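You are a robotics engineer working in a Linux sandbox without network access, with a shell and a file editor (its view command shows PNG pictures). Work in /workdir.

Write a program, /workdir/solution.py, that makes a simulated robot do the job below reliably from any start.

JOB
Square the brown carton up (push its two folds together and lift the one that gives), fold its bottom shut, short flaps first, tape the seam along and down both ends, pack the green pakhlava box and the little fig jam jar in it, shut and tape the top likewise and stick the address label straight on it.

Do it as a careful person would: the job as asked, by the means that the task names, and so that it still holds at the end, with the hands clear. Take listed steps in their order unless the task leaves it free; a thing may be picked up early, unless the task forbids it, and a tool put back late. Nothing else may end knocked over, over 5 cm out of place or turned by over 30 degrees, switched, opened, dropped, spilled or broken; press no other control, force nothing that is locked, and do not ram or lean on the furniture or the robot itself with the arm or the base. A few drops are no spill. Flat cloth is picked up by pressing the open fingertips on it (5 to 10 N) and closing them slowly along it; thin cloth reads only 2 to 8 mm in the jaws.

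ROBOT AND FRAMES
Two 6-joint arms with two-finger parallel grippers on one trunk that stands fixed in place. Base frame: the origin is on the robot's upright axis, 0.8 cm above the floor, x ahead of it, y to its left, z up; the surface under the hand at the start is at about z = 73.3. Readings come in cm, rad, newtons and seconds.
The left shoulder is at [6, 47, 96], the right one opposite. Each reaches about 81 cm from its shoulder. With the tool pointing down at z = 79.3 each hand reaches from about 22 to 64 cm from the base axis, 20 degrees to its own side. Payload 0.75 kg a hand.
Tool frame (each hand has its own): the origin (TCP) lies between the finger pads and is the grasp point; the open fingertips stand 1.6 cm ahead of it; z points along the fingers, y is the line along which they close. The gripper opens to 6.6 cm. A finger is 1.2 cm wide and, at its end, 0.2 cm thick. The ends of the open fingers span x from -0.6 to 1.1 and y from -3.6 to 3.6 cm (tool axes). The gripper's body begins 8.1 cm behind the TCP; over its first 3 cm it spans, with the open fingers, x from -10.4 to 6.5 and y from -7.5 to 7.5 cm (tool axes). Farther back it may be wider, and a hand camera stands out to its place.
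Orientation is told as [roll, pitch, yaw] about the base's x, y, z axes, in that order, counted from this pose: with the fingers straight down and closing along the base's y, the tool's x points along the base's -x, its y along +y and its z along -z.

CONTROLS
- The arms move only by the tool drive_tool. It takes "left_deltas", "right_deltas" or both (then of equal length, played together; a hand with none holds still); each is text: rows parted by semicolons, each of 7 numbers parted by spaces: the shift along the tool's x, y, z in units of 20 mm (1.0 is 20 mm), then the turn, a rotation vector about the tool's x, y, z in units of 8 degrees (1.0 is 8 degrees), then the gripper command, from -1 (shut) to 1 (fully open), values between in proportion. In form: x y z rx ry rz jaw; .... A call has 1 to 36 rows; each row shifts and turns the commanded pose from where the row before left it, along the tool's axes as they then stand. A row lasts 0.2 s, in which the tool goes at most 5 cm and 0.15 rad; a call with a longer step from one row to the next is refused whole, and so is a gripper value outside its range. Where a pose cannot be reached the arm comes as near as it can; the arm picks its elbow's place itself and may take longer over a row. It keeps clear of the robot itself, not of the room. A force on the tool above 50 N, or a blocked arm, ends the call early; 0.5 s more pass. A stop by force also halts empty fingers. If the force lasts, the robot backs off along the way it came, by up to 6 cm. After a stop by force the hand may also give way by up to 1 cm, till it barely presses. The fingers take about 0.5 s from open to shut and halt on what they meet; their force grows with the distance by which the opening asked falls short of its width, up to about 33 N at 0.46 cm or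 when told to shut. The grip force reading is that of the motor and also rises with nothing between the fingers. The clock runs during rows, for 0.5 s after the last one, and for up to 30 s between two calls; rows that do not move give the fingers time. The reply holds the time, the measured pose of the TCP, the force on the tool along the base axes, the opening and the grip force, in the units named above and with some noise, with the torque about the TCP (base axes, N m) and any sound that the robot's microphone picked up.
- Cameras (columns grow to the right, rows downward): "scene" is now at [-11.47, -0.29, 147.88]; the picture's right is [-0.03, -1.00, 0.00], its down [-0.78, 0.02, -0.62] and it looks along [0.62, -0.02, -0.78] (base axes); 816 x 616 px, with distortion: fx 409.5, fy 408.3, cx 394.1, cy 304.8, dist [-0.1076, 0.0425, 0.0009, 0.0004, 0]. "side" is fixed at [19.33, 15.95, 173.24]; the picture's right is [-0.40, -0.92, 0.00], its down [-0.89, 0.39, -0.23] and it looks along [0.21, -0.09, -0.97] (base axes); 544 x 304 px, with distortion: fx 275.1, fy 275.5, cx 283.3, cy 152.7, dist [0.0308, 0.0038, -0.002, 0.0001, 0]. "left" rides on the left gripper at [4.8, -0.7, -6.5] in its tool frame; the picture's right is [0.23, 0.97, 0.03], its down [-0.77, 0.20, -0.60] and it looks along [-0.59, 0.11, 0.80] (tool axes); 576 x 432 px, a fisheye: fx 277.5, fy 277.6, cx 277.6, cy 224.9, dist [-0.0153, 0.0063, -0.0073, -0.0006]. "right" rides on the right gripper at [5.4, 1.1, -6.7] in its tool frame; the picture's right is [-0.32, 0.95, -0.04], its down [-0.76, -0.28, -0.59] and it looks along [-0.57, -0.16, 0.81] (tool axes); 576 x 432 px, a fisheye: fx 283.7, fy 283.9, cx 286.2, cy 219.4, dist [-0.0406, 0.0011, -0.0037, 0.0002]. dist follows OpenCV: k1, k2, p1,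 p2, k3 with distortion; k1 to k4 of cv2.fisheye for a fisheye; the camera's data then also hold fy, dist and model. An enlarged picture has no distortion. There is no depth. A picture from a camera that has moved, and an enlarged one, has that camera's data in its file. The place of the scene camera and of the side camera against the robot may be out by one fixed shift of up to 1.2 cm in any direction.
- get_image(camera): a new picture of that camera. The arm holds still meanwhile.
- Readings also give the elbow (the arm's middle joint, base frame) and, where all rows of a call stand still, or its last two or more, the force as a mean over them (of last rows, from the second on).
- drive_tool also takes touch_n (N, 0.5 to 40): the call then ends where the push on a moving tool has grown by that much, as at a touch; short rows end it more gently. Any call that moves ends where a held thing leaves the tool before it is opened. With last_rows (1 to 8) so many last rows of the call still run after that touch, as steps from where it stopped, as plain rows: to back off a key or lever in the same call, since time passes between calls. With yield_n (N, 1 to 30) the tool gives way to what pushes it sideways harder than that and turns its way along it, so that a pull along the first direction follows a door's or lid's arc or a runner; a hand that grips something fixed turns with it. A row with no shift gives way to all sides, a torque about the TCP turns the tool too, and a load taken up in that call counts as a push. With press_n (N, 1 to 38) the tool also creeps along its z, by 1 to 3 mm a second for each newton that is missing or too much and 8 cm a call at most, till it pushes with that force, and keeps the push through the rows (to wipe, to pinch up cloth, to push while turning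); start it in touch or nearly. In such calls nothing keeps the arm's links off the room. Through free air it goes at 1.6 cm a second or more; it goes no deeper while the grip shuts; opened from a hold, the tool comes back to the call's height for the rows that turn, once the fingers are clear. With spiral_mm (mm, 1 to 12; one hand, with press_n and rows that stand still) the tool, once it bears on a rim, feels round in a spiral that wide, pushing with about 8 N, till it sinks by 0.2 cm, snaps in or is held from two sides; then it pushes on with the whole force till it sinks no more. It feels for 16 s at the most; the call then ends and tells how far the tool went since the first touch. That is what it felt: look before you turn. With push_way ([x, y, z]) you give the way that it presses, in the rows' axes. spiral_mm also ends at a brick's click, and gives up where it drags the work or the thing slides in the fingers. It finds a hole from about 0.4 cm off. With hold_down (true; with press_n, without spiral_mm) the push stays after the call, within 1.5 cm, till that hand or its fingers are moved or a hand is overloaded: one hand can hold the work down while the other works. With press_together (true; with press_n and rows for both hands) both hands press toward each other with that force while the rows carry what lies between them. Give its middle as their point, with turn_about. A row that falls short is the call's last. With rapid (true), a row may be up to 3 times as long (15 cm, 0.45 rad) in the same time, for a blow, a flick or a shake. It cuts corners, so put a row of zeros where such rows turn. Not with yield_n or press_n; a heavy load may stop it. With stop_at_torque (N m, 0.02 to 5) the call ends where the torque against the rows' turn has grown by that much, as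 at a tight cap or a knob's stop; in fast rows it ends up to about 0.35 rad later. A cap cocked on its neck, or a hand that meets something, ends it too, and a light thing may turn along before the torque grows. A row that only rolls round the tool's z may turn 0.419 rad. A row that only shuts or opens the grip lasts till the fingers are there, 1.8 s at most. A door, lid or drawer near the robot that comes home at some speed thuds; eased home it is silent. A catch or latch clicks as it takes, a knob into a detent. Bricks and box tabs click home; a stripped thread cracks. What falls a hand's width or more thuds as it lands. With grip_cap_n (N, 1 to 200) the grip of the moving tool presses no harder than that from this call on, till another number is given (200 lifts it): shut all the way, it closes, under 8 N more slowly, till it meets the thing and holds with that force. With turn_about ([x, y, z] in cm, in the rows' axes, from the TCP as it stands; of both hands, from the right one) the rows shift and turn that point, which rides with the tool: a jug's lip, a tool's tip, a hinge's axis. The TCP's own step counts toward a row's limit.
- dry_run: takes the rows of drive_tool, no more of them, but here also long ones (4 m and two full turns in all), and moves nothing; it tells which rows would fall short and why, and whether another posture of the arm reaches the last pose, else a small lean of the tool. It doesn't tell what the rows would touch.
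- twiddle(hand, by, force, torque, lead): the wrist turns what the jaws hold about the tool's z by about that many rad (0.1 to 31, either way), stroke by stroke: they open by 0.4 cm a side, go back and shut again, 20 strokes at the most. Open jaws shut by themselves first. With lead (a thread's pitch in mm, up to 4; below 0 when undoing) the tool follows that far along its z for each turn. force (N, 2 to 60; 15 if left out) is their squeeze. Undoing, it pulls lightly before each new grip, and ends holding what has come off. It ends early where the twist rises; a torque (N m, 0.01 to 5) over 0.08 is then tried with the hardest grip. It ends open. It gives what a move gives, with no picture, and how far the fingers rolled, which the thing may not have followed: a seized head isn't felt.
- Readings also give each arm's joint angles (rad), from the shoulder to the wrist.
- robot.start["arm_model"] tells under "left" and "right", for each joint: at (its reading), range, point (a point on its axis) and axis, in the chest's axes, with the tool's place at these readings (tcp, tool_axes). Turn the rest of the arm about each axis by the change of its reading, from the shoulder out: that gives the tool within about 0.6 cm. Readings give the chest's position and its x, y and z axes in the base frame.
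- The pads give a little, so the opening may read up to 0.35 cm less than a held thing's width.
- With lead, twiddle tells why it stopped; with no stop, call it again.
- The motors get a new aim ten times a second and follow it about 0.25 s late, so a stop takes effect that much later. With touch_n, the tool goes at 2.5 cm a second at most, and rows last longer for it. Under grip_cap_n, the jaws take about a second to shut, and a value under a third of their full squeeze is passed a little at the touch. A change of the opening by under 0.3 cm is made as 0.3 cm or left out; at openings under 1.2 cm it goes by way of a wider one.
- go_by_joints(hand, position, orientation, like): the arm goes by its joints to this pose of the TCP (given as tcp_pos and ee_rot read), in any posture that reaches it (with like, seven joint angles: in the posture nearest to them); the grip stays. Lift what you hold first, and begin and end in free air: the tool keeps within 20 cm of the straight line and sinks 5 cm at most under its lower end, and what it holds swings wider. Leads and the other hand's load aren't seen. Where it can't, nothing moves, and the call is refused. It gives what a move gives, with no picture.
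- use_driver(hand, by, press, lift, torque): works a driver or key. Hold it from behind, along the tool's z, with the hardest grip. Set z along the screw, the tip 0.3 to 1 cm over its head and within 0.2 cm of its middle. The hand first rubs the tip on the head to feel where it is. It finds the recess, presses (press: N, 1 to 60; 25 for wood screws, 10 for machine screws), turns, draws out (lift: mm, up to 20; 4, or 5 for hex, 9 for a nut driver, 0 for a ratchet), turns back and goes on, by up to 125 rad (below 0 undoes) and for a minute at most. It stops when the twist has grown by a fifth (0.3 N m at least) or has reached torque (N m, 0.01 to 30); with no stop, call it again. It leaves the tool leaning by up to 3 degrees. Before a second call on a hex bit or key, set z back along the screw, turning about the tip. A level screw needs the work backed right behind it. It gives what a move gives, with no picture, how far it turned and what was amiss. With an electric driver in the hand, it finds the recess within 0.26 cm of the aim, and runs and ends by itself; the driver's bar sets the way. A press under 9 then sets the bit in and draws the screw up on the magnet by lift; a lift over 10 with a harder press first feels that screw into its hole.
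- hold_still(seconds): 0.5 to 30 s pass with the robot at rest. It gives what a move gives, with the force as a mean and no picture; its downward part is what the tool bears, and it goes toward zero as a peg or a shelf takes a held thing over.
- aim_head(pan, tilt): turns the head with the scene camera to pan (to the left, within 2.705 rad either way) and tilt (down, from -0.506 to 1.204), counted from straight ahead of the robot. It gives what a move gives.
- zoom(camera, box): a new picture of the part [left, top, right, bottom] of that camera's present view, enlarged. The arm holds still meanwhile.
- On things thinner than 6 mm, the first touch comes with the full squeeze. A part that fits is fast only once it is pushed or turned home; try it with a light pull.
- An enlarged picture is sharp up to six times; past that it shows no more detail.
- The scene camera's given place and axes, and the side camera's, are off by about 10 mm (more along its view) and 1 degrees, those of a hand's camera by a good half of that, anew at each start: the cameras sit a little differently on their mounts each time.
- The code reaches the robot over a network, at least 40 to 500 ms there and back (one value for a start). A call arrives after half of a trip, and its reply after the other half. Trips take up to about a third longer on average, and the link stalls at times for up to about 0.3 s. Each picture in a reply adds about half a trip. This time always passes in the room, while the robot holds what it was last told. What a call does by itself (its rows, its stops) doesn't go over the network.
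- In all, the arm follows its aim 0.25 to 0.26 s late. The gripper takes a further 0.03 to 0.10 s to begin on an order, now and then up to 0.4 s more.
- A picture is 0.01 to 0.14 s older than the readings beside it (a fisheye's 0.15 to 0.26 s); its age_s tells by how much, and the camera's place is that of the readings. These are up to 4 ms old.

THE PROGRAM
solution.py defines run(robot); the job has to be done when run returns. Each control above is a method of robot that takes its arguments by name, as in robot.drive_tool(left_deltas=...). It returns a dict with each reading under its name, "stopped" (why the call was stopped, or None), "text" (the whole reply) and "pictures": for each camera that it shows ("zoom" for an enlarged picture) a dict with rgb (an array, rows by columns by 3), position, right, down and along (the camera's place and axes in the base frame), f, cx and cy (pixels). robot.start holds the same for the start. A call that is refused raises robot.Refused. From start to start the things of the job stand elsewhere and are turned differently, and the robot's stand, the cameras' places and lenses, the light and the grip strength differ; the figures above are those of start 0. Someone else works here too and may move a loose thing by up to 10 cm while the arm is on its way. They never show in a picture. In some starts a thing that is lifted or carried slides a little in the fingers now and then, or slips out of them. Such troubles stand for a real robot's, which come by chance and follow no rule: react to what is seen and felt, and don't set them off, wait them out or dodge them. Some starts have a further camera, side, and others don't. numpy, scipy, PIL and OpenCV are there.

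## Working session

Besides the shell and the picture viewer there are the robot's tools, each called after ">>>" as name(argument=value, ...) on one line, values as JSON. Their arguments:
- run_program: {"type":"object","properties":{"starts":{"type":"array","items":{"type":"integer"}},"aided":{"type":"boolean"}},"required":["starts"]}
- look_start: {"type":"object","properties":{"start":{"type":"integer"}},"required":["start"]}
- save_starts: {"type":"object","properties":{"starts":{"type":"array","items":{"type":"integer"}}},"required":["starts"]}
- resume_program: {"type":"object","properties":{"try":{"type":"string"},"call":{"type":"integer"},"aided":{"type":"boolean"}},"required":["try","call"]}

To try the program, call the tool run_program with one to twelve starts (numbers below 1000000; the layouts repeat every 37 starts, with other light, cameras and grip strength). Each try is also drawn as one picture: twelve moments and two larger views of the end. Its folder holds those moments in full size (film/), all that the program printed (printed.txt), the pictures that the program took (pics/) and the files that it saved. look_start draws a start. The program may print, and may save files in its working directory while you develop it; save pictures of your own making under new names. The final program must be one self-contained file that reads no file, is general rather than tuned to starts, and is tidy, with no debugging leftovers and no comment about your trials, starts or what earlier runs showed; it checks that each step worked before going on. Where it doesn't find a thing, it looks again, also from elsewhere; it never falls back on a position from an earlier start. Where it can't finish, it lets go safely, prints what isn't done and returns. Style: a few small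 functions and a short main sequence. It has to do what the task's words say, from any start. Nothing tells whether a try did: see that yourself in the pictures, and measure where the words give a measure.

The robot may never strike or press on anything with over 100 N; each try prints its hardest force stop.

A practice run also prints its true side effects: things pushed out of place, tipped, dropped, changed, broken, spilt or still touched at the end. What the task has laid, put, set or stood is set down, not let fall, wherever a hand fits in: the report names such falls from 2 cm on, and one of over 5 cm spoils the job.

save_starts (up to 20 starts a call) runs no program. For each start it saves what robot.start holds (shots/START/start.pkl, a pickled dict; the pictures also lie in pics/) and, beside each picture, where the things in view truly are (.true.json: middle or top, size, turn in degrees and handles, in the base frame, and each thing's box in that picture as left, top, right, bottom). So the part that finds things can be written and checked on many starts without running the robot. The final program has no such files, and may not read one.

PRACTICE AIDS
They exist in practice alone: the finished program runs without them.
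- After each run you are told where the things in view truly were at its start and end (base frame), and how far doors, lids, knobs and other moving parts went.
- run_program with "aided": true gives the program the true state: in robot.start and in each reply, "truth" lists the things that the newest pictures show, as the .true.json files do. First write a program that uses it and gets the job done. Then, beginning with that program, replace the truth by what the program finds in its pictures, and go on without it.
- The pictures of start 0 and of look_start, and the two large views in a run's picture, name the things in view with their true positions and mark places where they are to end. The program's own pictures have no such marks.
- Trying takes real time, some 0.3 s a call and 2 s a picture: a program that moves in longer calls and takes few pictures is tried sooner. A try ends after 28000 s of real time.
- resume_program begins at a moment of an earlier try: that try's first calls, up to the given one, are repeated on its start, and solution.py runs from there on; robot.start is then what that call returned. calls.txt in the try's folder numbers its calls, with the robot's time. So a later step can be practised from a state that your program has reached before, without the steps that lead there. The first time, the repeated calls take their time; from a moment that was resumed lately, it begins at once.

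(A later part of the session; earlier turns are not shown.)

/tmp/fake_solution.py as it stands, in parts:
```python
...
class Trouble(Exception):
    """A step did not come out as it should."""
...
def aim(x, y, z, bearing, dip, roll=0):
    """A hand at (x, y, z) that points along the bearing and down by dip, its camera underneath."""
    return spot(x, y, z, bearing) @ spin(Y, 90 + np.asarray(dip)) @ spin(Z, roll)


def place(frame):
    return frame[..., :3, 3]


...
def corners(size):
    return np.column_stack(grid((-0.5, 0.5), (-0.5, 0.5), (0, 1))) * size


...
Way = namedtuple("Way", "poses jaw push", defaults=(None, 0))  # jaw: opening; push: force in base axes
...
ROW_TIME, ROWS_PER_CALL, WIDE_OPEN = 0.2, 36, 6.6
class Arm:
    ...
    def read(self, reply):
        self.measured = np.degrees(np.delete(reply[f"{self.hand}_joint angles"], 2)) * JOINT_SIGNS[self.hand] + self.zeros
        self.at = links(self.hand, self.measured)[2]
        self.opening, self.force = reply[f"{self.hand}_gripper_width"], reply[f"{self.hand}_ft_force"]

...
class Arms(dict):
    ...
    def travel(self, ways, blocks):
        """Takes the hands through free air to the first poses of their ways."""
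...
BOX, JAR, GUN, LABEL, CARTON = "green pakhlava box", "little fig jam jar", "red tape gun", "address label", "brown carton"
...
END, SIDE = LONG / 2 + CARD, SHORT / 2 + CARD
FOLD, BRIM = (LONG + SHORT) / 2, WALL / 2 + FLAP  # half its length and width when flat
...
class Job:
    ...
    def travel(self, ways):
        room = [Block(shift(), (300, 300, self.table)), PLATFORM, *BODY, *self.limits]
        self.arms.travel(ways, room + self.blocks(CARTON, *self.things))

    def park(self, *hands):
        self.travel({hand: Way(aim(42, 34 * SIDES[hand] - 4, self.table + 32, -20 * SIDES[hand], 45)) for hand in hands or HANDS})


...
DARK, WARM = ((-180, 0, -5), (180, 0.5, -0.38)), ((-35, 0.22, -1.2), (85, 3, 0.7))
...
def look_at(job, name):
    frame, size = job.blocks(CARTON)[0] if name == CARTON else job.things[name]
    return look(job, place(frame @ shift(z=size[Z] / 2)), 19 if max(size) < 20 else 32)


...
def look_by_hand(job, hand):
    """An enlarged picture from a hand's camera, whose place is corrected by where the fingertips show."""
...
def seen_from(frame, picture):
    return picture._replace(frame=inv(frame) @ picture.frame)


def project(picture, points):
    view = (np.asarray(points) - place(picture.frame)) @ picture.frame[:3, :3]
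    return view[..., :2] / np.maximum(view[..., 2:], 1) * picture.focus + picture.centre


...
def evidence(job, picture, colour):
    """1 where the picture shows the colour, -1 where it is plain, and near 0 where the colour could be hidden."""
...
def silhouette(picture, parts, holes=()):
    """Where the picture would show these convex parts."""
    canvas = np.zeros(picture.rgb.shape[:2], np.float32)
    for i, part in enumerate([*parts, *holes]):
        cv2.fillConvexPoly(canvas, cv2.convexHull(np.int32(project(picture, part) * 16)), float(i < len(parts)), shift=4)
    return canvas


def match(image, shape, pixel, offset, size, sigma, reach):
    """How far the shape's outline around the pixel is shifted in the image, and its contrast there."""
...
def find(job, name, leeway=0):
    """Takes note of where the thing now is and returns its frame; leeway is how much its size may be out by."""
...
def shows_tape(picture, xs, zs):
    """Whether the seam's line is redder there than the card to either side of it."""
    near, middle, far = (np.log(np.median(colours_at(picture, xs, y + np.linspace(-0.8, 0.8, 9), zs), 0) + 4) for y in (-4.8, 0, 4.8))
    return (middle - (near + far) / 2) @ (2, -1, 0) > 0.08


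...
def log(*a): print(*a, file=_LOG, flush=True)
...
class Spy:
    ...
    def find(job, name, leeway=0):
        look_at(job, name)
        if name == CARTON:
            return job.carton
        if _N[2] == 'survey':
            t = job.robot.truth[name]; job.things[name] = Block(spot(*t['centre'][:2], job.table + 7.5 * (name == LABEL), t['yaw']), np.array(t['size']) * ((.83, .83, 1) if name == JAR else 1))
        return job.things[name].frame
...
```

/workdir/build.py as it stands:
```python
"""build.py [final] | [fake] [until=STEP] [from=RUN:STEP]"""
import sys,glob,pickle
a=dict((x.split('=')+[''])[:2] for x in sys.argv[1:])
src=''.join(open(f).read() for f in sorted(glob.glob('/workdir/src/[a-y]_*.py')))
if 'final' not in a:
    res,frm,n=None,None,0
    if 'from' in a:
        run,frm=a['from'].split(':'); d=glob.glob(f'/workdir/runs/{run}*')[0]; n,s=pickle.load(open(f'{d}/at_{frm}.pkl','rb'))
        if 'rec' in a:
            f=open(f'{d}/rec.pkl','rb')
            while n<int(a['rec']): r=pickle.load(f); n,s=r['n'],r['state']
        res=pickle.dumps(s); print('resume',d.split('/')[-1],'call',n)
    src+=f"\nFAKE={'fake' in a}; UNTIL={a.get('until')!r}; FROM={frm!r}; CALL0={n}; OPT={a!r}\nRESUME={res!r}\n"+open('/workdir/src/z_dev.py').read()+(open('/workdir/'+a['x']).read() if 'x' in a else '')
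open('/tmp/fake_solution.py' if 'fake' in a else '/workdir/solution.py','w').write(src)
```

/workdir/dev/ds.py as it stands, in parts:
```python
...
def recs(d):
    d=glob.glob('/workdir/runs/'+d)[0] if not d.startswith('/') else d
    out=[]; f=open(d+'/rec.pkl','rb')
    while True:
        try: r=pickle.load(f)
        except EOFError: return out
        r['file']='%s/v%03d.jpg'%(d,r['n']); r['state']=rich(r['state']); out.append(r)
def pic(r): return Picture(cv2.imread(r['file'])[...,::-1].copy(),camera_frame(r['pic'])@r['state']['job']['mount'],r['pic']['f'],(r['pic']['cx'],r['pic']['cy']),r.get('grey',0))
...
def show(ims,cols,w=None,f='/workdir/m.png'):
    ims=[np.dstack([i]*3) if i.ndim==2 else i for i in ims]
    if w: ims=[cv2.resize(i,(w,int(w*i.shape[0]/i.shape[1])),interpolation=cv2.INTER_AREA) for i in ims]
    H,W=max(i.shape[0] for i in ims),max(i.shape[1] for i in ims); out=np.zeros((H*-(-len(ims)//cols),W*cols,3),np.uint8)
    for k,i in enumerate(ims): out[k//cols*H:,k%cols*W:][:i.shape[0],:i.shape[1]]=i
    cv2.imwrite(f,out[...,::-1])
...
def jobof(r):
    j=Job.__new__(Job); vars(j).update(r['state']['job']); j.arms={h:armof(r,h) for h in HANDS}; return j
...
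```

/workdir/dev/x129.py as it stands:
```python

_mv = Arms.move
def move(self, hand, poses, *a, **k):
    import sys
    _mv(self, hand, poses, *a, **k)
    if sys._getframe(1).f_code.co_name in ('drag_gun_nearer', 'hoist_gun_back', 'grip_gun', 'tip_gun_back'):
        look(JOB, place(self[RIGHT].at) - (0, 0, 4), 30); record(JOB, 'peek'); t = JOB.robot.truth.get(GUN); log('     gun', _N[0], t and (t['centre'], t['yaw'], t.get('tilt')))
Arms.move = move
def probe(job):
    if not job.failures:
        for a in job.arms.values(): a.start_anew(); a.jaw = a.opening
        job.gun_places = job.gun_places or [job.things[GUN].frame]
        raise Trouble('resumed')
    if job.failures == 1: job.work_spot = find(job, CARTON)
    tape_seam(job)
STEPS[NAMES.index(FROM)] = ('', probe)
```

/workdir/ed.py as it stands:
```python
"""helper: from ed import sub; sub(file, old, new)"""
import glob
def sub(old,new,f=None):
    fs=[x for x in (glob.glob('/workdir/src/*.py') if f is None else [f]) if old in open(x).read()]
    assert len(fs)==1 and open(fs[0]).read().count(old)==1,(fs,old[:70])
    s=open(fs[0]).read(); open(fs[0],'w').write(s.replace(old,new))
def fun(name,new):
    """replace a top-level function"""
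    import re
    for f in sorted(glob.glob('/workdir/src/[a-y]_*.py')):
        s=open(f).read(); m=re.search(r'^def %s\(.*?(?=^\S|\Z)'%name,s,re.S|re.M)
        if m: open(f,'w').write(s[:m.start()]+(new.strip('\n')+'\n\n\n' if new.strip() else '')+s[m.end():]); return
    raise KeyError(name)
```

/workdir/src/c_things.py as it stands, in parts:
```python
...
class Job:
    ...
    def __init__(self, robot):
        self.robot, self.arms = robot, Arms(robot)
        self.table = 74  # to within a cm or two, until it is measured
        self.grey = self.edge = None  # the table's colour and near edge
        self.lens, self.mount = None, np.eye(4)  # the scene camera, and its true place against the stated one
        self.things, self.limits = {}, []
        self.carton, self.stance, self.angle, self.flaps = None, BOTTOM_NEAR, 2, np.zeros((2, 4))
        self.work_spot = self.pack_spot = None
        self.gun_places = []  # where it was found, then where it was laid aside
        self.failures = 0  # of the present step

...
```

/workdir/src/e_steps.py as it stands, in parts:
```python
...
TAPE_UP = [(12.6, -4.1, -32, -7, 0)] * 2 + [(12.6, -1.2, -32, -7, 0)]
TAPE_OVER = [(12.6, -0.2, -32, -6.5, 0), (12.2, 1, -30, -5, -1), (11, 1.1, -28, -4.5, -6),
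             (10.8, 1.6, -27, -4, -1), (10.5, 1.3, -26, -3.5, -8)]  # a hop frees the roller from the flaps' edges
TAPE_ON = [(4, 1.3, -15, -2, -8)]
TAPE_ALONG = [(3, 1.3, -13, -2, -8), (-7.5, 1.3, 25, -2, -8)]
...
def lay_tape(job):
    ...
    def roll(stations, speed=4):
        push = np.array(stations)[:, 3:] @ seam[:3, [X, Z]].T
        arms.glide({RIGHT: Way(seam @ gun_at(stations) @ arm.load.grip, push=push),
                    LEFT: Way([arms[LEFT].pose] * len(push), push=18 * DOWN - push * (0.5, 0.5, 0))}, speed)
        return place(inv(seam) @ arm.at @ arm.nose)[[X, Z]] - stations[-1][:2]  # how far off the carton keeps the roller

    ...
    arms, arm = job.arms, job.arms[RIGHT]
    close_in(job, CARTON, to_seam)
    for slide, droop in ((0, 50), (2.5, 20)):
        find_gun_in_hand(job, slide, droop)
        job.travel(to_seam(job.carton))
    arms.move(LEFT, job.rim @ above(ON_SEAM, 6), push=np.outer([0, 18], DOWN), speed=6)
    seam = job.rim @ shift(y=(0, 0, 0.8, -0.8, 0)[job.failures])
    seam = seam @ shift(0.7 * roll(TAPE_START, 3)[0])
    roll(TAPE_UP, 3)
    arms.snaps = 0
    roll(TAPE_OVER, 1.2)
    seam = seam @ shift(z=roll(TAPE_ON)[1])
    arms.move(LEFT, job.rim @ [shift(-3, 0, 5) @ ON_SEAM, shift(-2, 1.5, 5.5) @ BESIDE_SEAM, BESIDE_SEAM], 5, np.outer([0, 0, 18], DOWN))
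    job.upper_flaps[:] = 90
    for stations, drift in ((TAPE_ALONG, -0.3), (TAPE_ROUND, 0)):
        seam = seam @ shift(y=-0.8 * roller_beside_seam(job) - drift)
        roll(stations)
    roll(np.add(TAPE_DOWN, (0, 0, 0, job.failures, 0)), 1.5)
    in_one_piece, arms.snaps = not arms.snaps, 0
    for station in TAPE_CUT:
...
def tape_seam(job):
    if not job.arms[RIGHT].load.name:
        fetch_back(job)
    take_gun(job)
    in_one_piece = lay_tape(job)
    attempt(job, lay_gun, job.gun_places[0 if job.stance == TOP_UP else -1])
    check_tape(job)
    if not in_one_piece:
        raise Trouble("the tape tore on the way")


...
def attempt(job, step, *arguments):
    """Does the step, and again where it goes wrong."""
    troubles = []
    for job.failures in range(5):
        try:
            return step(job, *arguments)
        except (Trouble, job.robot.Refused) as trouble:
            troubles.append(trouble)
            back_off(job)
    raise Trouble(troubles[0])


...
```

View /workdir/m.png

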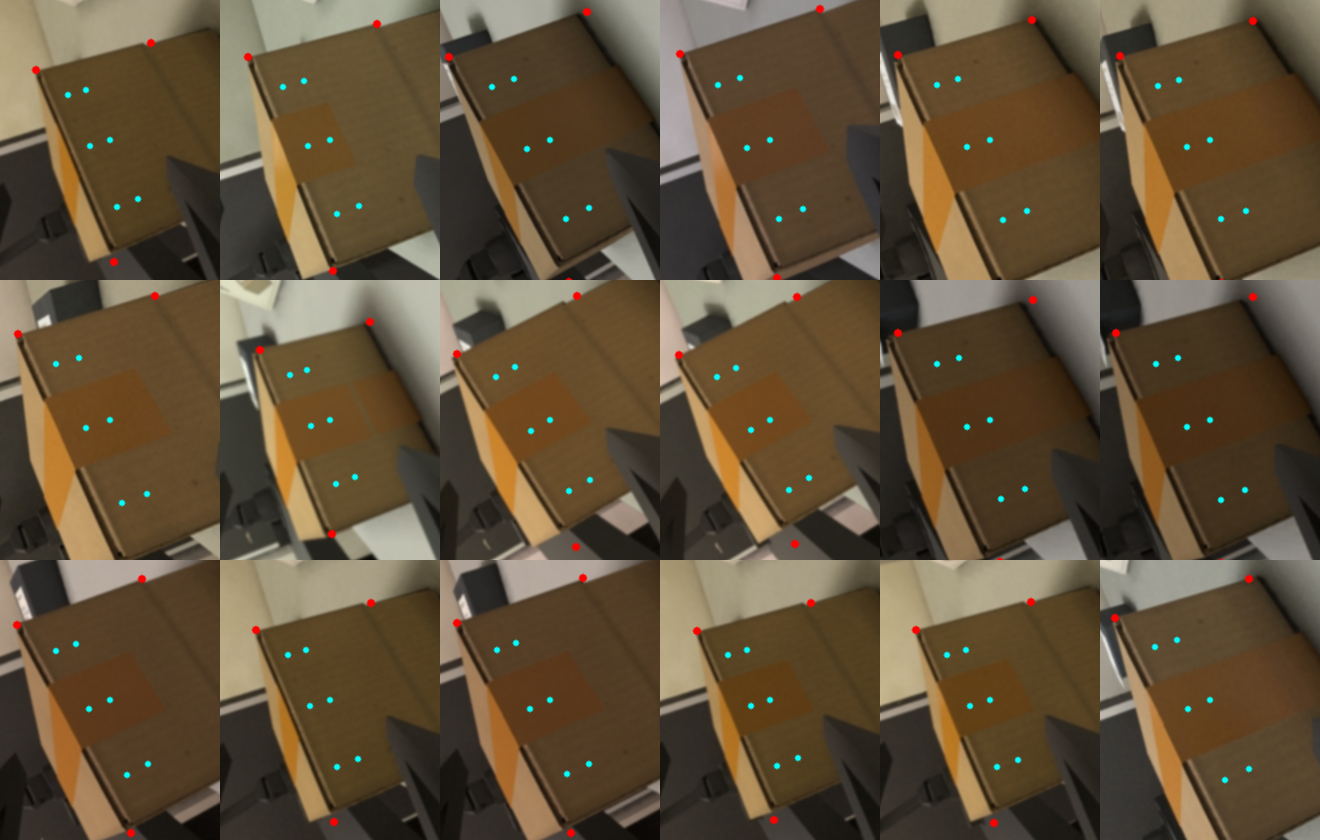

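```bash
cd /workdir && cat > /tmp/e.py <<'EOF'
from ed import *
fun('check_tape','''
def view_of_right_end(job):
    """The right hand's picture, in the rim's frame, shifted to agree with the carton's far corner."""
    picture = look_by_hand(job, RIGHT)
    signs, picture = evidence(job, picture, WARM), seen_from(job.rim, picture)
    body = silhouette(picture, [corners((2 * END, 2 * SIDE, -2 * BRIM))])
    return picture._replace(centre=picture.centre + match(signs, body, project(picture, (END, 3, -2)), 0, 201, 3, 70)[0])


def check_tape(job):
    """The scene camera sees the seam and the left end wall, the right hand's camera the right one."""
    job.park(LEFT)
    find(job, CARTON)
    scene = seen_from(job.rim, look_at(job, CARTON))
    job.travel({RIGHT: Way(job.rim @ aim(END + 7, -5, 1, 130, 22, -90), WIDE_OPEN)})
    if not all(shows_tape(scene, (x - 0.3, x, x + 0.3), 0.2) for x in range(-10, 11, 2)):
        raise Trouble("the tape does not cover the seam")
    ends = {-END: scene, END: view_of_right_end(job)}
    if not all(shows_tape(picture, x, (z - 0.3, z, z + 0.3)) for x, picture in ends.items() for z in (-1.5, -3)):
        raise Trouble("the tape does not run down both ends")
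''')
sub('''    """Does the step, and again where it goes wrong."""
    troubles = []
    for job.failures in range(5):''','''    """Does the step, and again, a little differently, where it goes wrong."""
    troubles = []
    for job.retry in (0, 1, 2, 3, 4, 1, 2, 3):''')
sub("self.failures = 0  # of the present step","self.retry = 0  # which variant of the present step is being tried")
EOF
PYTHONPATH=. python3 /tmp/e.py; sed -i 's/job\.failures/job.retry/g' src/*.py dev/x129.py; grep -n "failures" src/*.py; python3 build.py from=128_start33:ttape until=label x=dev/x129.py
```

```text
resume 128_start33 call 331
```

>>> resume_program(try="126_start33", call=344, aided=true)

```text
start 33: the program ran to its end; ended at 1556 s after 218 calls; force stops 0; side effects: none; picture: runs/130_start33/film.png
truly, at the start (base frame, cm): brown carton middle [42.9, -4.2, 74.6], turned -80.0 degrees; green pakhlava box middle [40.0, 28.1, 76.1], turned 33.0 degrees; brown carton inside top [38.5, -5.0, 82.3], turned -80.0 degrees; little fig jam jar middle [37.7, 17.0, 77.1], turned -106.0 degrees; address label middle [56.5, 21.3, 82.0], turned -88.0 degrees; brown carton front bottom flap middle [34.2, -5.8, 74.6], turned to 0.0 degrees (shut 90.0, open 0.0); brown carton left bottom flap middle [33.9, -2.2, 75.3], turned to 0.0 degrees (shut 90.0, open 0.0); brown carton back bottom flap middle [36.9, -20.5, 75.6], turned to 0.0 degrees (shut 90.0, open 0.0); brown carton left wall middle [42.3, -0.7, 75.3], turned to 2.0 degrees (shut 90.0, open 0.0); brown carton back wall middle [45.6, -18.9, 75.6], turned to 178.0 degrees (shut 90.0, open 0.0); brown carton left top flap middle [50.6, 0.8, 75.3], turned to 0.0 degrees (shut 90.0, open 0.0);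 brown carton front top flap middle [51.6, -2.6, 74.6], turned to 0.0 degrees (shut 90.0, open 0.0); brown carton back top flap middle [54.3, -17.3, 75.6], turned to 0.0 degrees (shut 90.0, open 0.0); label feeder middle [59.1, 21.3, 78.2], turned -88.0 degrees
truly, at the end (base frame, cm): brown carton middle [49.4, -7.3, 79.7], turned -45.0 degrees; green pakhlava box middle [41.5, -10.3, 76.8], turned -45.0 degrees; brown carton inside top [44.0, -12.7, 75.2], turned -45.0 degrees; little fig jam jar middle [48.9, -17.6, 77.8], turned -107.0 degrees; address label middle [56.5, 21.3, 82.0], turned -88.0 degrees; brown carton right wall middle [51.8, -20.6, 79.7], turned to 90.1 degrees (shut 90.0, open 0.0); brown carton right top flap middle [49.1, -17.9, 84.4], turned to 90.0 degrees (shut 90.0, open 0.0); red tape gun middle [55.7, -45.5, 77.4], turned 13.0 degrees; brown carton back top flap middle [41.2, -15.4, 84.8], turned to 90.2 degrees (shut 90.0, open 0.0); brown carton back wall middle [38.5, -18.1, 79.7], turned to 89.9 degrees (shut 90.0, open 0.0); brown carton front top flap middle [46.7, -10.0, 84.8], turned to 90.3 degrees (shut 90.0, open 0.0); brown carton back bottom flap middle [41.2, -15.4, 74.6], turned to 90.0 degrees (shut 90.0, open 0.0); brown carton front bottom flap middle [46.7, -10.0, 74.6], turned to 90.0 degrees (shut 90.0, open 0.0); brown carton left top flap middle [38.7, -7.5, 84.4], turned to 90.0 degrees (shut 90.0, open 0.0); brown carton left bottom flap middle [38.7, -7.5, 75.0], turned to 89.7 degrees (shut 90.0, open 0.0); brown carton left wall middle [36.1, -4.8, 79.7], turned to 90.1 degrees (shut 90.0, open 0.0)
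truly, parts that move: brown carton front bottom flap turns from 90 (shut) to 0 (open) degrees: 0 at the start, -6.5 to 90.3 on the way, 90 at the end; brown carton left bottom flap turns from 90 (shut) to 0 (open) degrees: 0 at the start, 0 to 113.5 on the way, 89.7 at the end; brown carton back bottom flap turns from 90 (shut) to 0 (open) degrees: 0 at the start, -1.6 to 90.3 on the way, 90 at the end; brown carton left wall turns from 90 (shut) to 0 (open) degrees: 2 at the start, 2 to 135 on the way, 90.1 at the end; brown carton back wall turns from 90 (shut) to 0 (open) degrees: 178 at the start, 45 to 178 on the way, 89.9 at the end; brown carton left top flap turns from 90 (shut) to 0 (open) degrees: 0 at the start, 0 to 117.1 on the way, 90 at the end; brown carton front top flap turns from 90 (shut) to 0 (open) degrees: 0 at the start, -36.8 to 90.3 on the way, 90.3 at the end; brown carton back top flap turns from 90 (shut) to 0 (open) degrees: 0 at the start, -33.6 to 90.3 on the way, 90.2 at the end
```

```bash
cd /workdir && grep -v "roll:\|roller\| d -\?0.0,-\?0.0,-\?0.0/-\?0 \|travel:\|settle:\|rise:" runs/130_start33/log.txt | cut -c1-170 | head -70
```

```text
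STEP ttape 332 t=924
RETRY resumed
  339 SEE carton s q1.48 42.9,-13.7,74.6/-57 d 1.8,2.4,0.0/1 v 90 err 0.5,0.1/0.1 bb=90 bf=90 bl=89 tb=52 tf=52 tl=87 tr=87 wl=89
  341 SEE gun s q0.70 78.2,-22.8,74.6/-108 d 25.8,17.6,0.0/-119 v 100,100 err 6.1,0.1/20.0 
  341 SEE gun s q0.84 77.0,-23.1,74.6/-141 d 24.5,17.5,0.0/-152 v 100,100 err 4.9,-0.2/-12.6 
  341 SEE gun s q1.51 72.5,-22.8,74.6/-129 d 20.2,18.7,0.0/-140 v 100,100 err 0.4,0.1/-0.8 
  rooms drag_gun_nearer 257 9.7,4.0,13.2,10.9,2.2,5.9,4.2
  . 343 grip_gun:1408 r e=-0.0,-0.1,0.0 r0 F=-10,1,5 w6.6
     gun 344 ([72.1, -22.9, 77.2], -128.0, 176)
  . 345 grip:439 r e=0.0,0.2,-0.1 r1 F=-5,-1,3 w3.7
  . 346 drag_gun_nearer:1448 r e=0.0,0.1,-0.0 r1 F=5,-3,-3 w2.1
     gun 347 ([51.7, -48.5, 77.6], -177.0, 174)
  . 348 grip:439 r e=0.0,0.0,0.1 r0 F=5,-3,-6 w5.5
  350 SEE gun s q0.41 41.2,-49.5,74.6/-174 d 9.5,-4.4,6.2/46 v 100,100 err -10.8,-0.3/3.7 
  350 SEE gun s q0.37 56.6,-51.9,74.6/167 d 1.7,-17.9,5.7/65 v 100,100 err 4.6,-2.7/-15.4 
  350 SEE gun s q1.44 52.2,-48.8,74.6/-179 d 2.0,-12.6,5.7/50 v 100,100 err 0.2,0.4/-0.9 
  rooms drag_gun_nearer 833 16.8,14.0,10.0,6.0,3.2,5.5,4.2
  . 352 grip_gun:1408 r e=0.0,0.0,0.1 r0 F=3,-1,3 w6.5
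     gun 353 ([52.2, -49.5, 77.2], -179.0, 176)
  . 354 grip:439 r e=0.1,0.1,-0.1 r0 F=1,-0,2 w2.7
  . 355 drag_gun_nearer:1448 r e=0.1,-0.2,0.1 r1 F=7,-0,-4 w2.6
     gun 356 ([44.4, -43.1, 77.4], 166.0, 176)
  . 357 grip:439 r e=0.1,-0.1,0.0 r0 F=4,-0,-5 w5.5
  359 SEE gun s q0.31 41.1,-39.6,74.6/141 d 2.5,-0.5,5.7/41 v 100,100 err -3.3,4.0/-26.5 
  359 SEE gun s q0.56 48.8,-48.1,74.6/154 d -5.1,-9.2,5.2/27 v 100,100 err 4.4,-4.5/-13.2 
  359 SEE gun s q1.58 44.7,-43.5,74.6/166 d -1.0,-4.5,5.5/15 v 100,100 err 0.3,0.1/-0.7 
  rooms hoist_gun_back 14 0.7,7.0
  . 361 grip_gun:1408 r e=0.1,-0.1,0.0 r0 F=2,0,3 w6.4
     gun 362 ([44.4, -43.6, 77.2], 167.0, 176)
  . 363 grip:439 r e=0.0,-0.1,-0.2 r0 F=6,0,5 w2.2
  . 364 hoist_gun_back:1430 r e=0.1,-0.1,-0.4 r1 F=2,0,-8 w2.2
     gun 365 ([41.8, -43.2, 94.6], 169.0, 99)
  . 367 hoist_gun_back:1432 r e=0.0,-0.2,0.0 r0 F=1,-1,2 w2.2
  . 368 hoist_gun_back:1432 r e=0.3,-0.3,0.7 r1 F=-4,0,12 w2.2
     gun 369 ([57.6, -44.9, 77.8], 11.0, 6)
  . 370 grip:439 r e=0.0,-0.3,0.1 r0 F=1,-1,2 w5.5
  372 SEE gun s q1.23 57.7,-44.9,74.6/11 d 1.8,-0.2,0.0/0 v 100,100 err 0.3,0.2/-0.0 
  . 375 grip_gun:1408 r e=-0.0,-0.2,-0.1 r0 F=-7,0,3 w5.5
     gun 376 ([57.4, -45.1, 77.4], 11.0, 0)
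  . 377 grip:439 r e=0.1,-0.1,-0.1 r0 F=-8,-0,4 w2.2
  382 SEE carton s q1.51 42.8,-13.7,74.6/-57 d 0.1,0.0,0.0/-0 v 90 err 0.5,0.1/0.0 bb=90 bf=90 bl=89 tb=52 tf=52 tl=87 tr=87 wl=89
  gun: grip -3.2,-1.8,1.0 dip 73 true 0.2,-0.2,0.4
  gun: grip -3.2,-1.8,0.5 dip 74 true 0.1,-0.1,-0.1
  . 387 lay_tape:1535 l e=-0.2,0.8,0.0 r2 F=-7,10,33 w6.4
  . 392 lay_tape:1542 l e=0.1,0.7,-0.4 r1 F=-14,19,25 w5.3
  . 401 lay_tape:1554 l e=0.0,0.1,-0.2 r0 F=11,-8,-4 w5.0
  . 404 set_down:1485 r e=-0.0,-0.0,0.1 r0 F=-1,0,1 w2.2
  . 405 grip:439 r e=-0.0,-0.1,-0.0 r0 F=1,0,3 w5.0
  407 SEE gun s q1.23 56.4,-45.1,74.6/13 d 0.5,-0.1,0.0/2 v 100,100 err 0.2,0.2/-0.0 
  409 SEE carton s q1.70 43.0,-13.3,74.6/-55 d -0.3,0.3,0.0/2 v 90 err 0.5,-0.0/0.4 bb=90 bf=90 bl=89 tb=90 tf=90 tl=90 tr=90 wr=89
  TAPE -10 0.28 6,-16,-53 True
  TAPE -8 0.01 1,2,3 False
RETRY the tape does not cover the seam
  414 SEE carton s q1.70 42.9,-13.2,74.6/-54 d -0.1,-0.0,0.0/0 v 90 err 0.4,-0.0/0.5 bb=90 bf=90 bl=89 tb=90 tf=90 tl=90 tr=90 wl=89 wr=89
  415 SEE gun s q0.78 56.2,-43.7,74.6/22 d 0.1,1.3,0.0/9 v 100,100 err 0.0,1.6/9.4 
  415 SEE gun s q0.90 57.7,-49.0,74.6/15 d 0.4,-4.1,0.0/2 v 100,100 err 1.5,-3.7/2.2 
  . 419 grip_gun:1408 r e=-0.2,-0.0,-0.1 r0 F=-7,-0,2 w5.6
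     gun 420 ([56.2, -45.3, 77.4], 13.0, 0)
  . 421 grip:439 r e=0.0,-0.1,-0.1 r0 F=-6,-0,4 w2.2
  gun: grip -3.1,-1.8,1.0 dip 71 true 0.3,-0.1,0.5
  gun: grip -3.4,-1.8,0.5 dip 73 true 0.1,-0.0,-0.1
  . 431 lay_tape:1535 l e=-0.4,1.0,-0.0 r2 F=-8,13,32 w6.5
  . 436 lay_tape:1542 l e=0.2,0.8,-0.4 r1 F=-16,20,26 w5.2
  . 444 lay_tape:1554 l e=-0.0,0.3,-0.1 r0 F=10,-6,-3 w5.0
  . 449 set_down:1485 r e=0.1,-0.2,0.1 r0 F=1,0,2 w2.2
  . 450 grip:439 r e=0.1,-0.2,0.0 r0 F=2,-0,3 w5.0
  452 SEE gun s q1.22 56.6,-45.3,74.6/12 d 0.7,-0.4,0.0/1 v 100,100 err 0.2,0.2/-0.5 
  456 SEE carton s q1.70 43.4,-13.0,74.6/-51 d 0.1,0.5,0.0/3 v 90 err 0.4,-0.0/-0.3 bb=90 bf=90 bl=89 tb=90 tf=90 tl=90 tr=90 wr=89
  TAPE -10 0.28 6,-16,-53 True
  TAPE -8 0.01 2,2,4 False
```

```bash
cd /workdir && sed -n '/\. 387 lay_tape/,/\. 401/p' runs/130_start33/log.txt | cut -c1-140; grep "TAPE\|RETRY\|DONE\|FAILED" runs/130_start33/log.txt | tail -n +7 | cut -c1-150; python3 - <<'EOF'
exec(open('dev/ds.py').read())
ims=[];seen=set()
R=recs('130_start33')
for r in R:
    if r['kind']==CARTON and r['cam']=='scene' and r['n']>405:
        J=jobof(r); p=seen_from(J.rim,pic(r))
        if norm(place(J.arms[LEFT].at-J.rim))>30 and norm(place(J.arms[RIGHT].at-J.rim))>25 and not any(abs(r['n']-s)<20 for s in seen):
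            seen.add(r['n']); ims.append(cv2.getRectSubPix(p.rgb,(420,400),project(p,(0,0,-3)).tolist()))
print(sorted(seen)); show(ims,4)
EOF
```

```text
  . 387 lay_tape:1535 l e=-0.2,0.8,0.0 r2 F=-7,10,33 w6.4
  . 388 roll:1522 l e=-0.3,0.8,0.1 r2 F=-11,16,35 w6.4 r e=-0.1,0.1,-0.2 r1 F=11,-1,-8 w2.2
    roller 12.3,-0.1,-4.3 q 17,9,125,-32,-31,26
  . 389 roll:1522 l e=-0.3,0.7,0.1 r2 F=-12,18,32 w6.4 r e=-0.3,1.0,0.0 r2 F=5,-3,-12 w2.3 heard: rip, rip
    roller 10.7,0.3,-1.0 q 19,5,123,-37,-26,34
  . 390 roll:1522 l e=-0.2,0.8,-0.0 r2 F=-9,14,35 w6.4 r e=-0.2,-0.6,-1.3 r2 F=2,-4,-1 w2.3 heard: rip, rip
    roller 10.7,-1.1,0.1 q 25,-0,124,-19,-17,12
  . 391 roll:1522 l e=-0.3,0.8,-0.0 r2 F=-8,10,32 w6.4 r e=-0.7,0.8,-0.7 r2 F=-3,-6,4 w2.6 heard: rip
    roller 2.6,-0.6,0.6 q 47,1,122,46,-22,-55
  . 392 lay_tape:1542 l e=0.1,0.7,-0.4 r1 F=-14,19,25 w5.3
  . 394 roll:1522 l e=0.1,0.7,-0.4 r1 F=-15,18,24 w5.3 r e=-0.9,0.8,-1.6 r6 F=-1,-9,2 w2.6 heard: rip, rip, rip, rip
    roller -10.2,-0.2,-2.1 q 80,32,93,81,-58,-106
  . 396 roll:1522 l e=0.2,0.6,-0.4 r1 F=0,4,20 w5.3 r e=0.3,-0.2,-0.1 r2 F=-1,15,-9 w2.2 heard: snap, rip, rip
    roller -12.8,0.3,-1.9 q 86,50,73,82,-69,-126
  . 397 roll:1522 l e=0.2,0.6,-0.4 r1 F=3,1,22 w5.3 r e=-0.0,-0.2,0.2 r1 F=-3,12,-4 w2.3 heard: rip, snap, rip
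    roller -12.5,0.2,-3.9 q 86,51,74,81,-69,-122
  . 398 roll:1522 l e=0.2,0.6,-0.4 r2 F=-7,7,21 w5.2 r e=0.4,-0.4,-0.1 r1 F=-1,15,-8 w2.3
    roller -12.1,0.3,-4.4 q 81,36,90,81,-59,-101
  . 399 roll:1522 l e=0.2,0.6,-0.4 r2 F=-6,9,21 w5.3 r e=0.2,-0.4,0.1 r2 F=-1,14,-7 w2.3 heard: snap
    roller -11.9,0.3,-4.1 q 79,30,96,79,-56,-93
  . 400 roll:1522 l e=0.3,0.6,-0.4 r1 F=-4,8,22 w5.2 r e=-0.1,0.1,-0.5 r0 F=7,10,-4 w2.3
    roller -0.5,0.2,6.8 q 56,-0,112,81,-28,-92
  . 401 lay_tape:1554 l e=0.0,0.1,-0.2 r0 F=11,-8,-4 w5.0
RETRY the tape does not cover the seam
  TAPE -10 0.28 6,-15,-53 True
  TAPE -8 0.01 2,3,4 False
RETRY the tape does not cover the seam
  TAPE -10 0.29 7,-15,-52 True
  TAPE 10 0.28 4,-19,-57 True
  TAPE -11 0.20 11,2,-2 True
  TAPE -11 0.21 13,5,2 True
  TAPE 11 0.23 6,-11,-29 True
  TAPE 11 0.24 8,-8,-20 True
DONE 548 t=1555
[409, 456, 499, 545]
```

View /workdir/m.png

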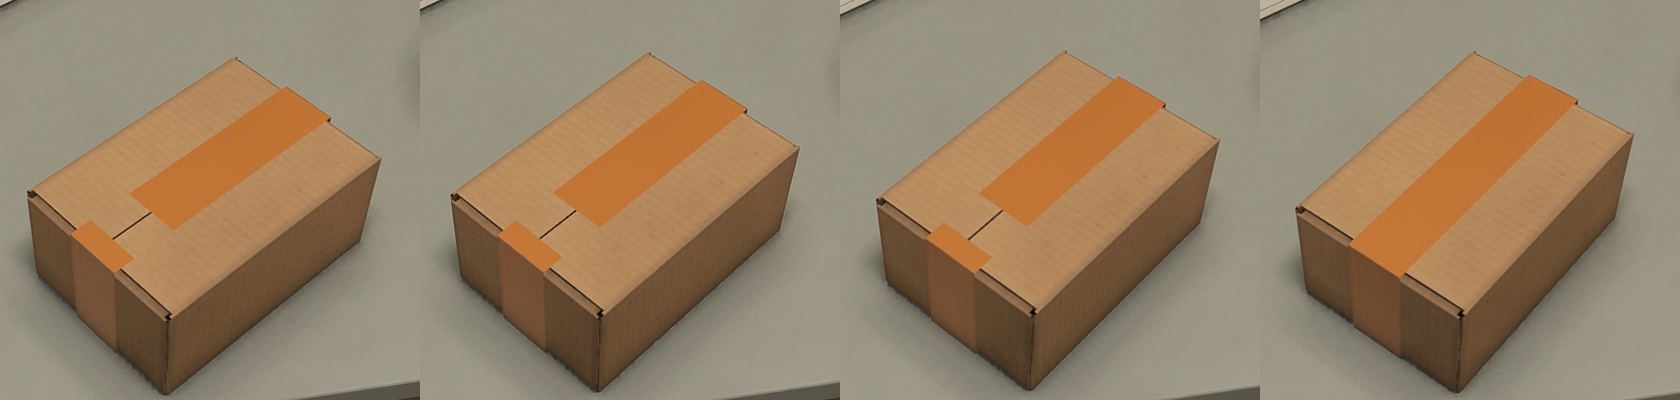

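```bash
cd /workdir && cat > dev/rl.py <<'EOF'
import glob,re,sys
for pat in sys.argv[1:]:
  for f in sorted(glob.glob('/workdir/runs/%s/log.txt'%pat)):
    rows=[]
    for l in open(f):
        if l.startswith('STEP'): st=l.split()[1]
        if 'gun: grip' in l: dip=l.split('dip')[1].split()[0]; rows=[]
        if ' roll:' in l: m=re.search(r' r e=\S+ r(\d+) F=(\S+) w(\S+)',l); w=m.group(3)+('*' if 'snap' in l else ''); Fz=m.group(2)
        if l.startswith('    roller'): rows.append((l.split()[1],w,Fz))
        if 'set_down' in l and len(rows)>6:
            print(f.split('/')[-2].replace('start',''),st[0],dip,' | '.join('%s %s'%r[:2] for r in rows[:5]),rows[5][1]); rows=[]
EOF
python3 dev/rl.py '130*' '128_start33'; echo; python3 dev/rl.py '12[23589]_*' | awk '$3>55' | awk '{split($10,a,","); print a[3], $0}' | sort -n | head -24 | cut -d' ' -f2-
```

```text
130_33 t 74 12.3,-0.1,-4.3 2.2 | 10.7,0.3,-1.0 2.3 | 10.7,-1.1,0.1 2.3 | 2.6,-0.6,0.6 2.6 | -10.2,-0.2,-2.1 2.6 2.2*
130_33 t 73 12.5,0.8,-4.3 2.2 | 10.7,1.2,-1.1 2.3 | 10.6,-0.4,0.2 2.3 | 2.8,0.3,0.5 2.6 | -10.1,0.7,-2.3 2.6 2.3*
130_33 t 73 12.5,-0.8,-4.0 2.2 | 10.8,-0.3,-0.9 2.3 | 10.4,-1.4,0.9 2.3 | 3.4,-1.8,0.4 2.6 | -10.2,-1.0,-2.3 2.6* 2.2
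130_33 t 73 12.4,-0.0,-4.0 2.2 | 10.7,0.3,-1.0 2.3 | 7.3,0.0,1.6 2.2 | 3.1,-0.5,1.6 2.2 | -9.7,-0.1,-0.3 2.4 2.2
128_33 b 73 12.2,-0.0,-3.9 2.2 | 10.4,0.2,-0.8 2.3 | 7.3,-0.4,1.3 2.2 | 2.4,0.0,1.2 2.2 | -9.6,0.1,-0.3 2.3 2.2
128_33 t 75 12.3,-0.2,-4.0 2.2 | 11.1,0.2,-0.9 2.3 | 8.2,-0.3,1.5 2.2 | 3.0,0.1,1.4 2.2 | -9.5,-0.6,-0.5 2.4 2.2

125_79 t 66 12.3,0.0,-4.3 2.2 | 11.0,0.5,-1.0 2.3 | 10.8,-1.3,-0.1 2.3 | 2.6,0.1,1.2 2.5 | -10.2,0.0,-1.3 2.5 2.2*
123_124 t 59 12.6,-0.1,-4.1 2.2 | 10.8,-0.3,-1.3 2.3 | 10.6,-0.9,0.6 2.3 | 3.1,0.1,1.3 2.5 | -9.8,0.6,-0.7 2.5 2.2*
123_151 b 75 12.5,-0.1,-4.3 2.2 | 12.1,0.1,-1.3 2.2 | 7.8,-0.3,0.8 2.2 | 2.2,-0.1,0.8 2.2 | -8.8,0.2,0.2 2.2 2.2
123_21 b 67 12.5,-0.1,-4.1 2.2 | 10.8,-0.1,-1.2 2.3 | 7.9,-0.8,0.8 2.2 | 3.0,-0.1,0.9 2.2 | -9.3,0.2,-0.5 2.3 2.2
122_124 b 57 12.3,-0.3,-4.4 2.2 | 11.2,-0.5,-1.4 2.2 | 8.1,-0.7,0.9 2.2 | 2.9,-0.1,0.9 2.2 | -13.5,-0.3,-1.4 2.2 2.2
122_166 b 75 12.1,0.1,-4.0 2.2 | 11.1,0.5,-0.9 2.2 | 8.1,-0.2,0.9 2.2 | 2.3,-0.2,0.9 2.2 | -12.2,0.2,-0.0 2.3 2.2
125_156 b 64 12.4,-0.3,-4.3 2.2 | 10.7,-0.1,-1.3 2.3 | 7.7,-0.6,0.9 2.2 | 2.7,0.2,1.1 2.2 | -9.2,0.4,-0.1 2.3 2.2
125_82 b 71 12.1,0.1,-4.1 2.2 | 10.8,0.4,-0.7 2.3 | 7.2,-0.6,0.9 2.2 | 2.0,0.1,1.0 2.2 | -9.4,0.3,0.1 2.2 2.2
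128_26 b 68 12.4,0.5,-4.2 2.2 | 10.4,0.6,-1.2 2.4 | 7.8,0.0,0.9 2.2 | 2.6,0.7,1.1 2.2 | -9.6,0.3,-0.2 2.3 2.2
122_148 b 73 12.3,-0.1,-4.1 2.2 | 12.1,0.5,-1.0 2.2 | 8.1,0.1,1.0 2.2 | 2.3,0.1,1.0 2.2 | -13.9,-0.2,-1.8 2.2 2.2
123_160 b 70 11.8,-0.1,-4.0 2.2 | 10.5,-0.0,-0.9 2.3 | 7.1,-0.8,1.0 2.2 | 2.0,-0.1,1.1 2.2 | -9.8,-0.1,0.4 2.2 2.2
123_164 b 64 12.4,-0.2,-4.3 2.2 | 10.2,-0.5,-1.5 2.4 | 7.8,-0.7,1.0 2.2 | 3.0,0.1,1.1 2.2 | -9.5,-0.4,-0.5 2.3 2.2
128_26 b 73 12.1,-0.0,-4.2 2.2 | 10.3,0.3,-0.9 2.3 | 7.4,-0.2,1.0 2.2 | 2.3,0.0,1.1 2.2 | -9.7,-0.0,-0.6 2.3 2.2
129_26 b 71 12.4,-0.8,-4.3 2.2 | 10.5,-0.6,-1.1 2.4 | 7.2,-1.3,1.0 2.2 | 2.4,-0.6,1.0 2.2 | -9.4,-0.1,-0.8 2.4 2.2
122_134 b 74 12.4,0.1,-4.2 2.2 | 10.8,0.5,-0.9 2.3 | 7.5,-0.2,1.1 2.2 | 2.4,0.1,1.1 2.2 | -12.9,-0.0,-0.6 2.3 2.2
122_134 b 75 12.7,-0.1,-4.0 2.2 | 11.1,0.5,-0.5 2.3 | 8.4,-0.2,1.1 2.2 | 2.5,0.0,1.0 2.2 | -13.1,-0.3,-2.1 2.2 2.2
122_154 b 71 12.3,-0.2,-4.1 2.2 | 11.5,0.2,-1.0 2.2 | 7.5,-0.4,1.1 2.2 | 2.3,-0.2,1.1 2.2 | -13.8,-0.6,-2.1 2.2 2.2
123_124 b 58 12.6,-0.3,-4.2 2.2 | 11.1,-0.3,-1.2 2.3 | 8.0,-0.4,1.1 2.2 | 3.4,-0.0,1.2 2.2 | -8.9,-0.1,0.3 2.2 2.2
123_134 b 75 12.7,0.7,-4.2 2.2 | 11.2,1.1,-0.8 2.3 | 8.4,0.8,1.1 2.2 | 2.6,0.6,1.1 2.2 | -9.2,0.0,-0.4 2.3 2.2
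123_151 t 74 12.5,-0.1,-4.2 2.2 | 12.1,0.1,-1.3 2.2 | 8.0,-0.5,1.1 2.2 | 2.4,-0.3,1.1 2.2 | -8.9,-0.1,0.5 2.2 2.2
125_124 b 70 12.5,0.0,-4.2 2.2 | 10.8,0.2,-1.2 2.3 | 7.5,-0.1,1.1 2.2 | 2.9,0.0,1.2 2.2 | -9.3,-0.0,-0.1 2.3 2.2
125_124 t 73 12.7,0.1,-4.3 2.2 | 11.4,0.3,-1.0 2.3 | 8.5,-0.3,1.1 2.2 | 3.0,-0.1,1.0 2.2 | -9.1,0.0,-0.6 2.4 2.2
125_134 b 74 12.5,-0.1,-4.2 2.2 | 11.0,0.4,-0.8 2.3 | 7.9,-0.2,1.1 2.2 | 2.5,0.1,1.1 2.2 | -9.4,0.5,-0.3 2.3 2.2
122_124 t 65 12.3,-0.1,-3.8 2.2 | 10.6,0.3,-0.8 2.3 | 7.6,-0.1,1.2 2.2 | 2.3,-0.3,1.1 2.2 | -13.4,-0.3,-1.7 2.2 2.2
```

```bash
cd /workdir && python3 dev/rl.py '12[23589]_*' '130*' '118*' | python3 -c "
import sys,numpy as np
R=[]
for l in sys.stdin:
    p=l.split()
    try: up=list(map(float,p[6].split(','))); ov=list(map(float,p[9].split(',')))
    except: continue
    R.append((up[0]-ov[0],l.strip()))
R.sort(); print(len(R),np.percentile([r[0] for r in R],[10,50,90]))
for r in R[:14]: print('%.1f'%r[0],r[1])
"
```

```text
117 [2.2 3.1 3.7]
-0.2 123_134 b 19 10.3,0.1,-3.6 0.0 | 6.9,0.3,-0.5 0.0 | 7.1,-0.6,0.8 0.0 | 1.2,-0.3,0.6 0.0 | -10.8,-0.0,-0.3 0.0 0.0
0.0 130_33 t 74 12.3,-0.1,-4.3 2.2 | 10.7,0.3,-1.0 2.3 | 10.7,-1.1,0.1 2.3 | 2.6,-0.6,0.6 2.6 | -10.2,-0.2,-2.1 2.6 2.2*
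0.1 130_33 t 73 12.5,0.8,-4.3 2.2 | 10.7,1.2,-1.1 2.3 | 10.6,-0.4,0.2 2.3 | 2.8,0.3,0.5 2.6 | -10.1,0.7,-2.3 2.6 2.3*
0.2 125_79 t 66 12.3,0.0,-4.3 2.2 | 11.0,0.5,-1.0 2.3 | 10.8,-1.3,-0.1 2.3 | 2.6,0.1,1.2 2.5 | -10.2,0.0,-1.3 2.5 2.2*
0.2 123_124 t 59 12.6,-0.1,-4.1 2.2 | 10.8,-0.3,-1.3 2.3 | 10.6,-0.9,0.6 2.3 | 3.1,0.1,1.3 2.5 | -9.8,0.6,-0.7 2.5 2.2*
0.3 125_167 b 41 12.1,-0.2,-4.2 2.2 | 10.5,-0.2,-1.3 2.3 | 10.2,-0.7,0.9 2.3 | 2.9,-0.1,1.5 2.4 | -9.8,0.3,-0.1 2.4 2.2*
0.4 130_33 t 73 12.5,-0.8,-4.0 2.2 | 10.8,-0.3,-0.9 2.3 | 10.4,-1.4,0.9 2.3 | 3.4,-1.8,0.4 2.6 | -10.2,-1.0,-2.3 2.6* 2.2
0.5 125_167 b 41 12.3,-0.3,-4.3 2.2 | 10.6,-0.3,-1.4 2.3 | 10.1,-0.6,1.0 2.3 | 3.1,-0.1,1.3 2.4 | -9.4,0.2,-0.1 2.4 2.2
0.8 125_167 t 41 12.0,-0.3,-4.3 2.2 | 10.5,-0.5,-1.3 2.3* | 9.7,-0.5,1.2 2.3 | 3.0,0.2,1.5 2.4 | -9.6,0.1,0.2 2.4 2.2
2.1 128_29 b 41 12.2,-0.3,-4.3 2.2 | 10.4,-0.0,-1.2 2.3 | 8.3,-0.1,1.4 2.2* | 3.2,0.3,1.5 2.2 | -9.9,-0.1,0.2 2.3 2.2
2.1 128_29 t 40 12.1,-0.5,-4.4 2.2 | 10.4,-0.4,-1.2 2.3 | 8.3,-0.5,1.4 2.2 | 3.1,0.2,1.5 2.2 | -9.5,0.2,0.2 2.3 2.2
2.2 118_112 b 70 11.9,0.0,-4.1 2.2 | 9.7,0.2,-0.9 2.4 | 7.5,-0.6,1.1 2.2 | 2.1,0.2,1.1 2.2 | -14.1,-0.2,-1.9 2.2 2.2
2.2 118_114 b 60 12.3,-0.3,-4.5 2.2 | 10.5,-0.1,-1.1 2.4 | 8.3,-0.1,1.2 2.2 | 3.0,0.1,1.3 2.2 | -12.3,-0.1,-0.7 2.4 2.3
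2.4 118_114 b 39 12.2,-0.1,-4.3 2.2 | 10.7,-0.1,-1.1 2.3 | 8.3,-0.5,0.8 2.2 | 2.6,-0.3,0.9 2.2 | -12.4,0.2,-0.1 2.3 2.2
```

```bash
cd /workdir && cat > /tmp/e.py <<'EOF'
from ed import *
sub('''TAPE_OVER = [(12.6, -0.2, -32, -6.5, 0), (12.2, 1, -30, -5, -1), (11, 1.1, -28, -4.5, -6),
             (10.8, 1.6, -27, -4, -1), (10.5, 1.3, -26, -3.5, -8)]  # a hop frees the roller from the flaps' edges
''','''TAPE_OVER = [(12.6, -0.2, -32, -6.5, 0), (12.2, 1, -30, -5, -1), (11, 1.1, -28, -4.5, -6)]
TAPE_HOPS = [[(10.8, z, -27, -4, -1), (10.5, 1.3, -26, -3.5, -8)] for z in (1.6, 2.4, 3.2)]  # to free the roller from the flaps' edges
''')
sub('''    roll(TAPE_UP, 3)
    arms.snaps = 0
    roll(TAPE_OVER, 1.2)
''','''    at_wall = roll(TAPE_UP, 3)[0]
    arms.snaps = 0
    for stations in (TAPE_OVER + TAPE_HOPS[0], *TAPE_HOPS[1:]):
        if roll(stations, 1.2)[0] < at_wall + 0.6:
            break
''')
EOF
PYTHONPATH=. python3 /tmp/e.py
python3 build.py from=130_start33:ttape rec=382 until=label; sed -n 393,401p runs/130_start33/calls.txt
```

```text
resume 130_start33 call 382
393 1063.3 s drive_tool
394 1064.7 s drive_tool
395 1065.0 s zoom
396 1067.5 s zoom
397 1068.9 s drive_tool
398 1069.2 s zoom
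399 1070.6 s drive_tool
400 1072.9 s drive_tool
401 1077.2 s drive_tool
```

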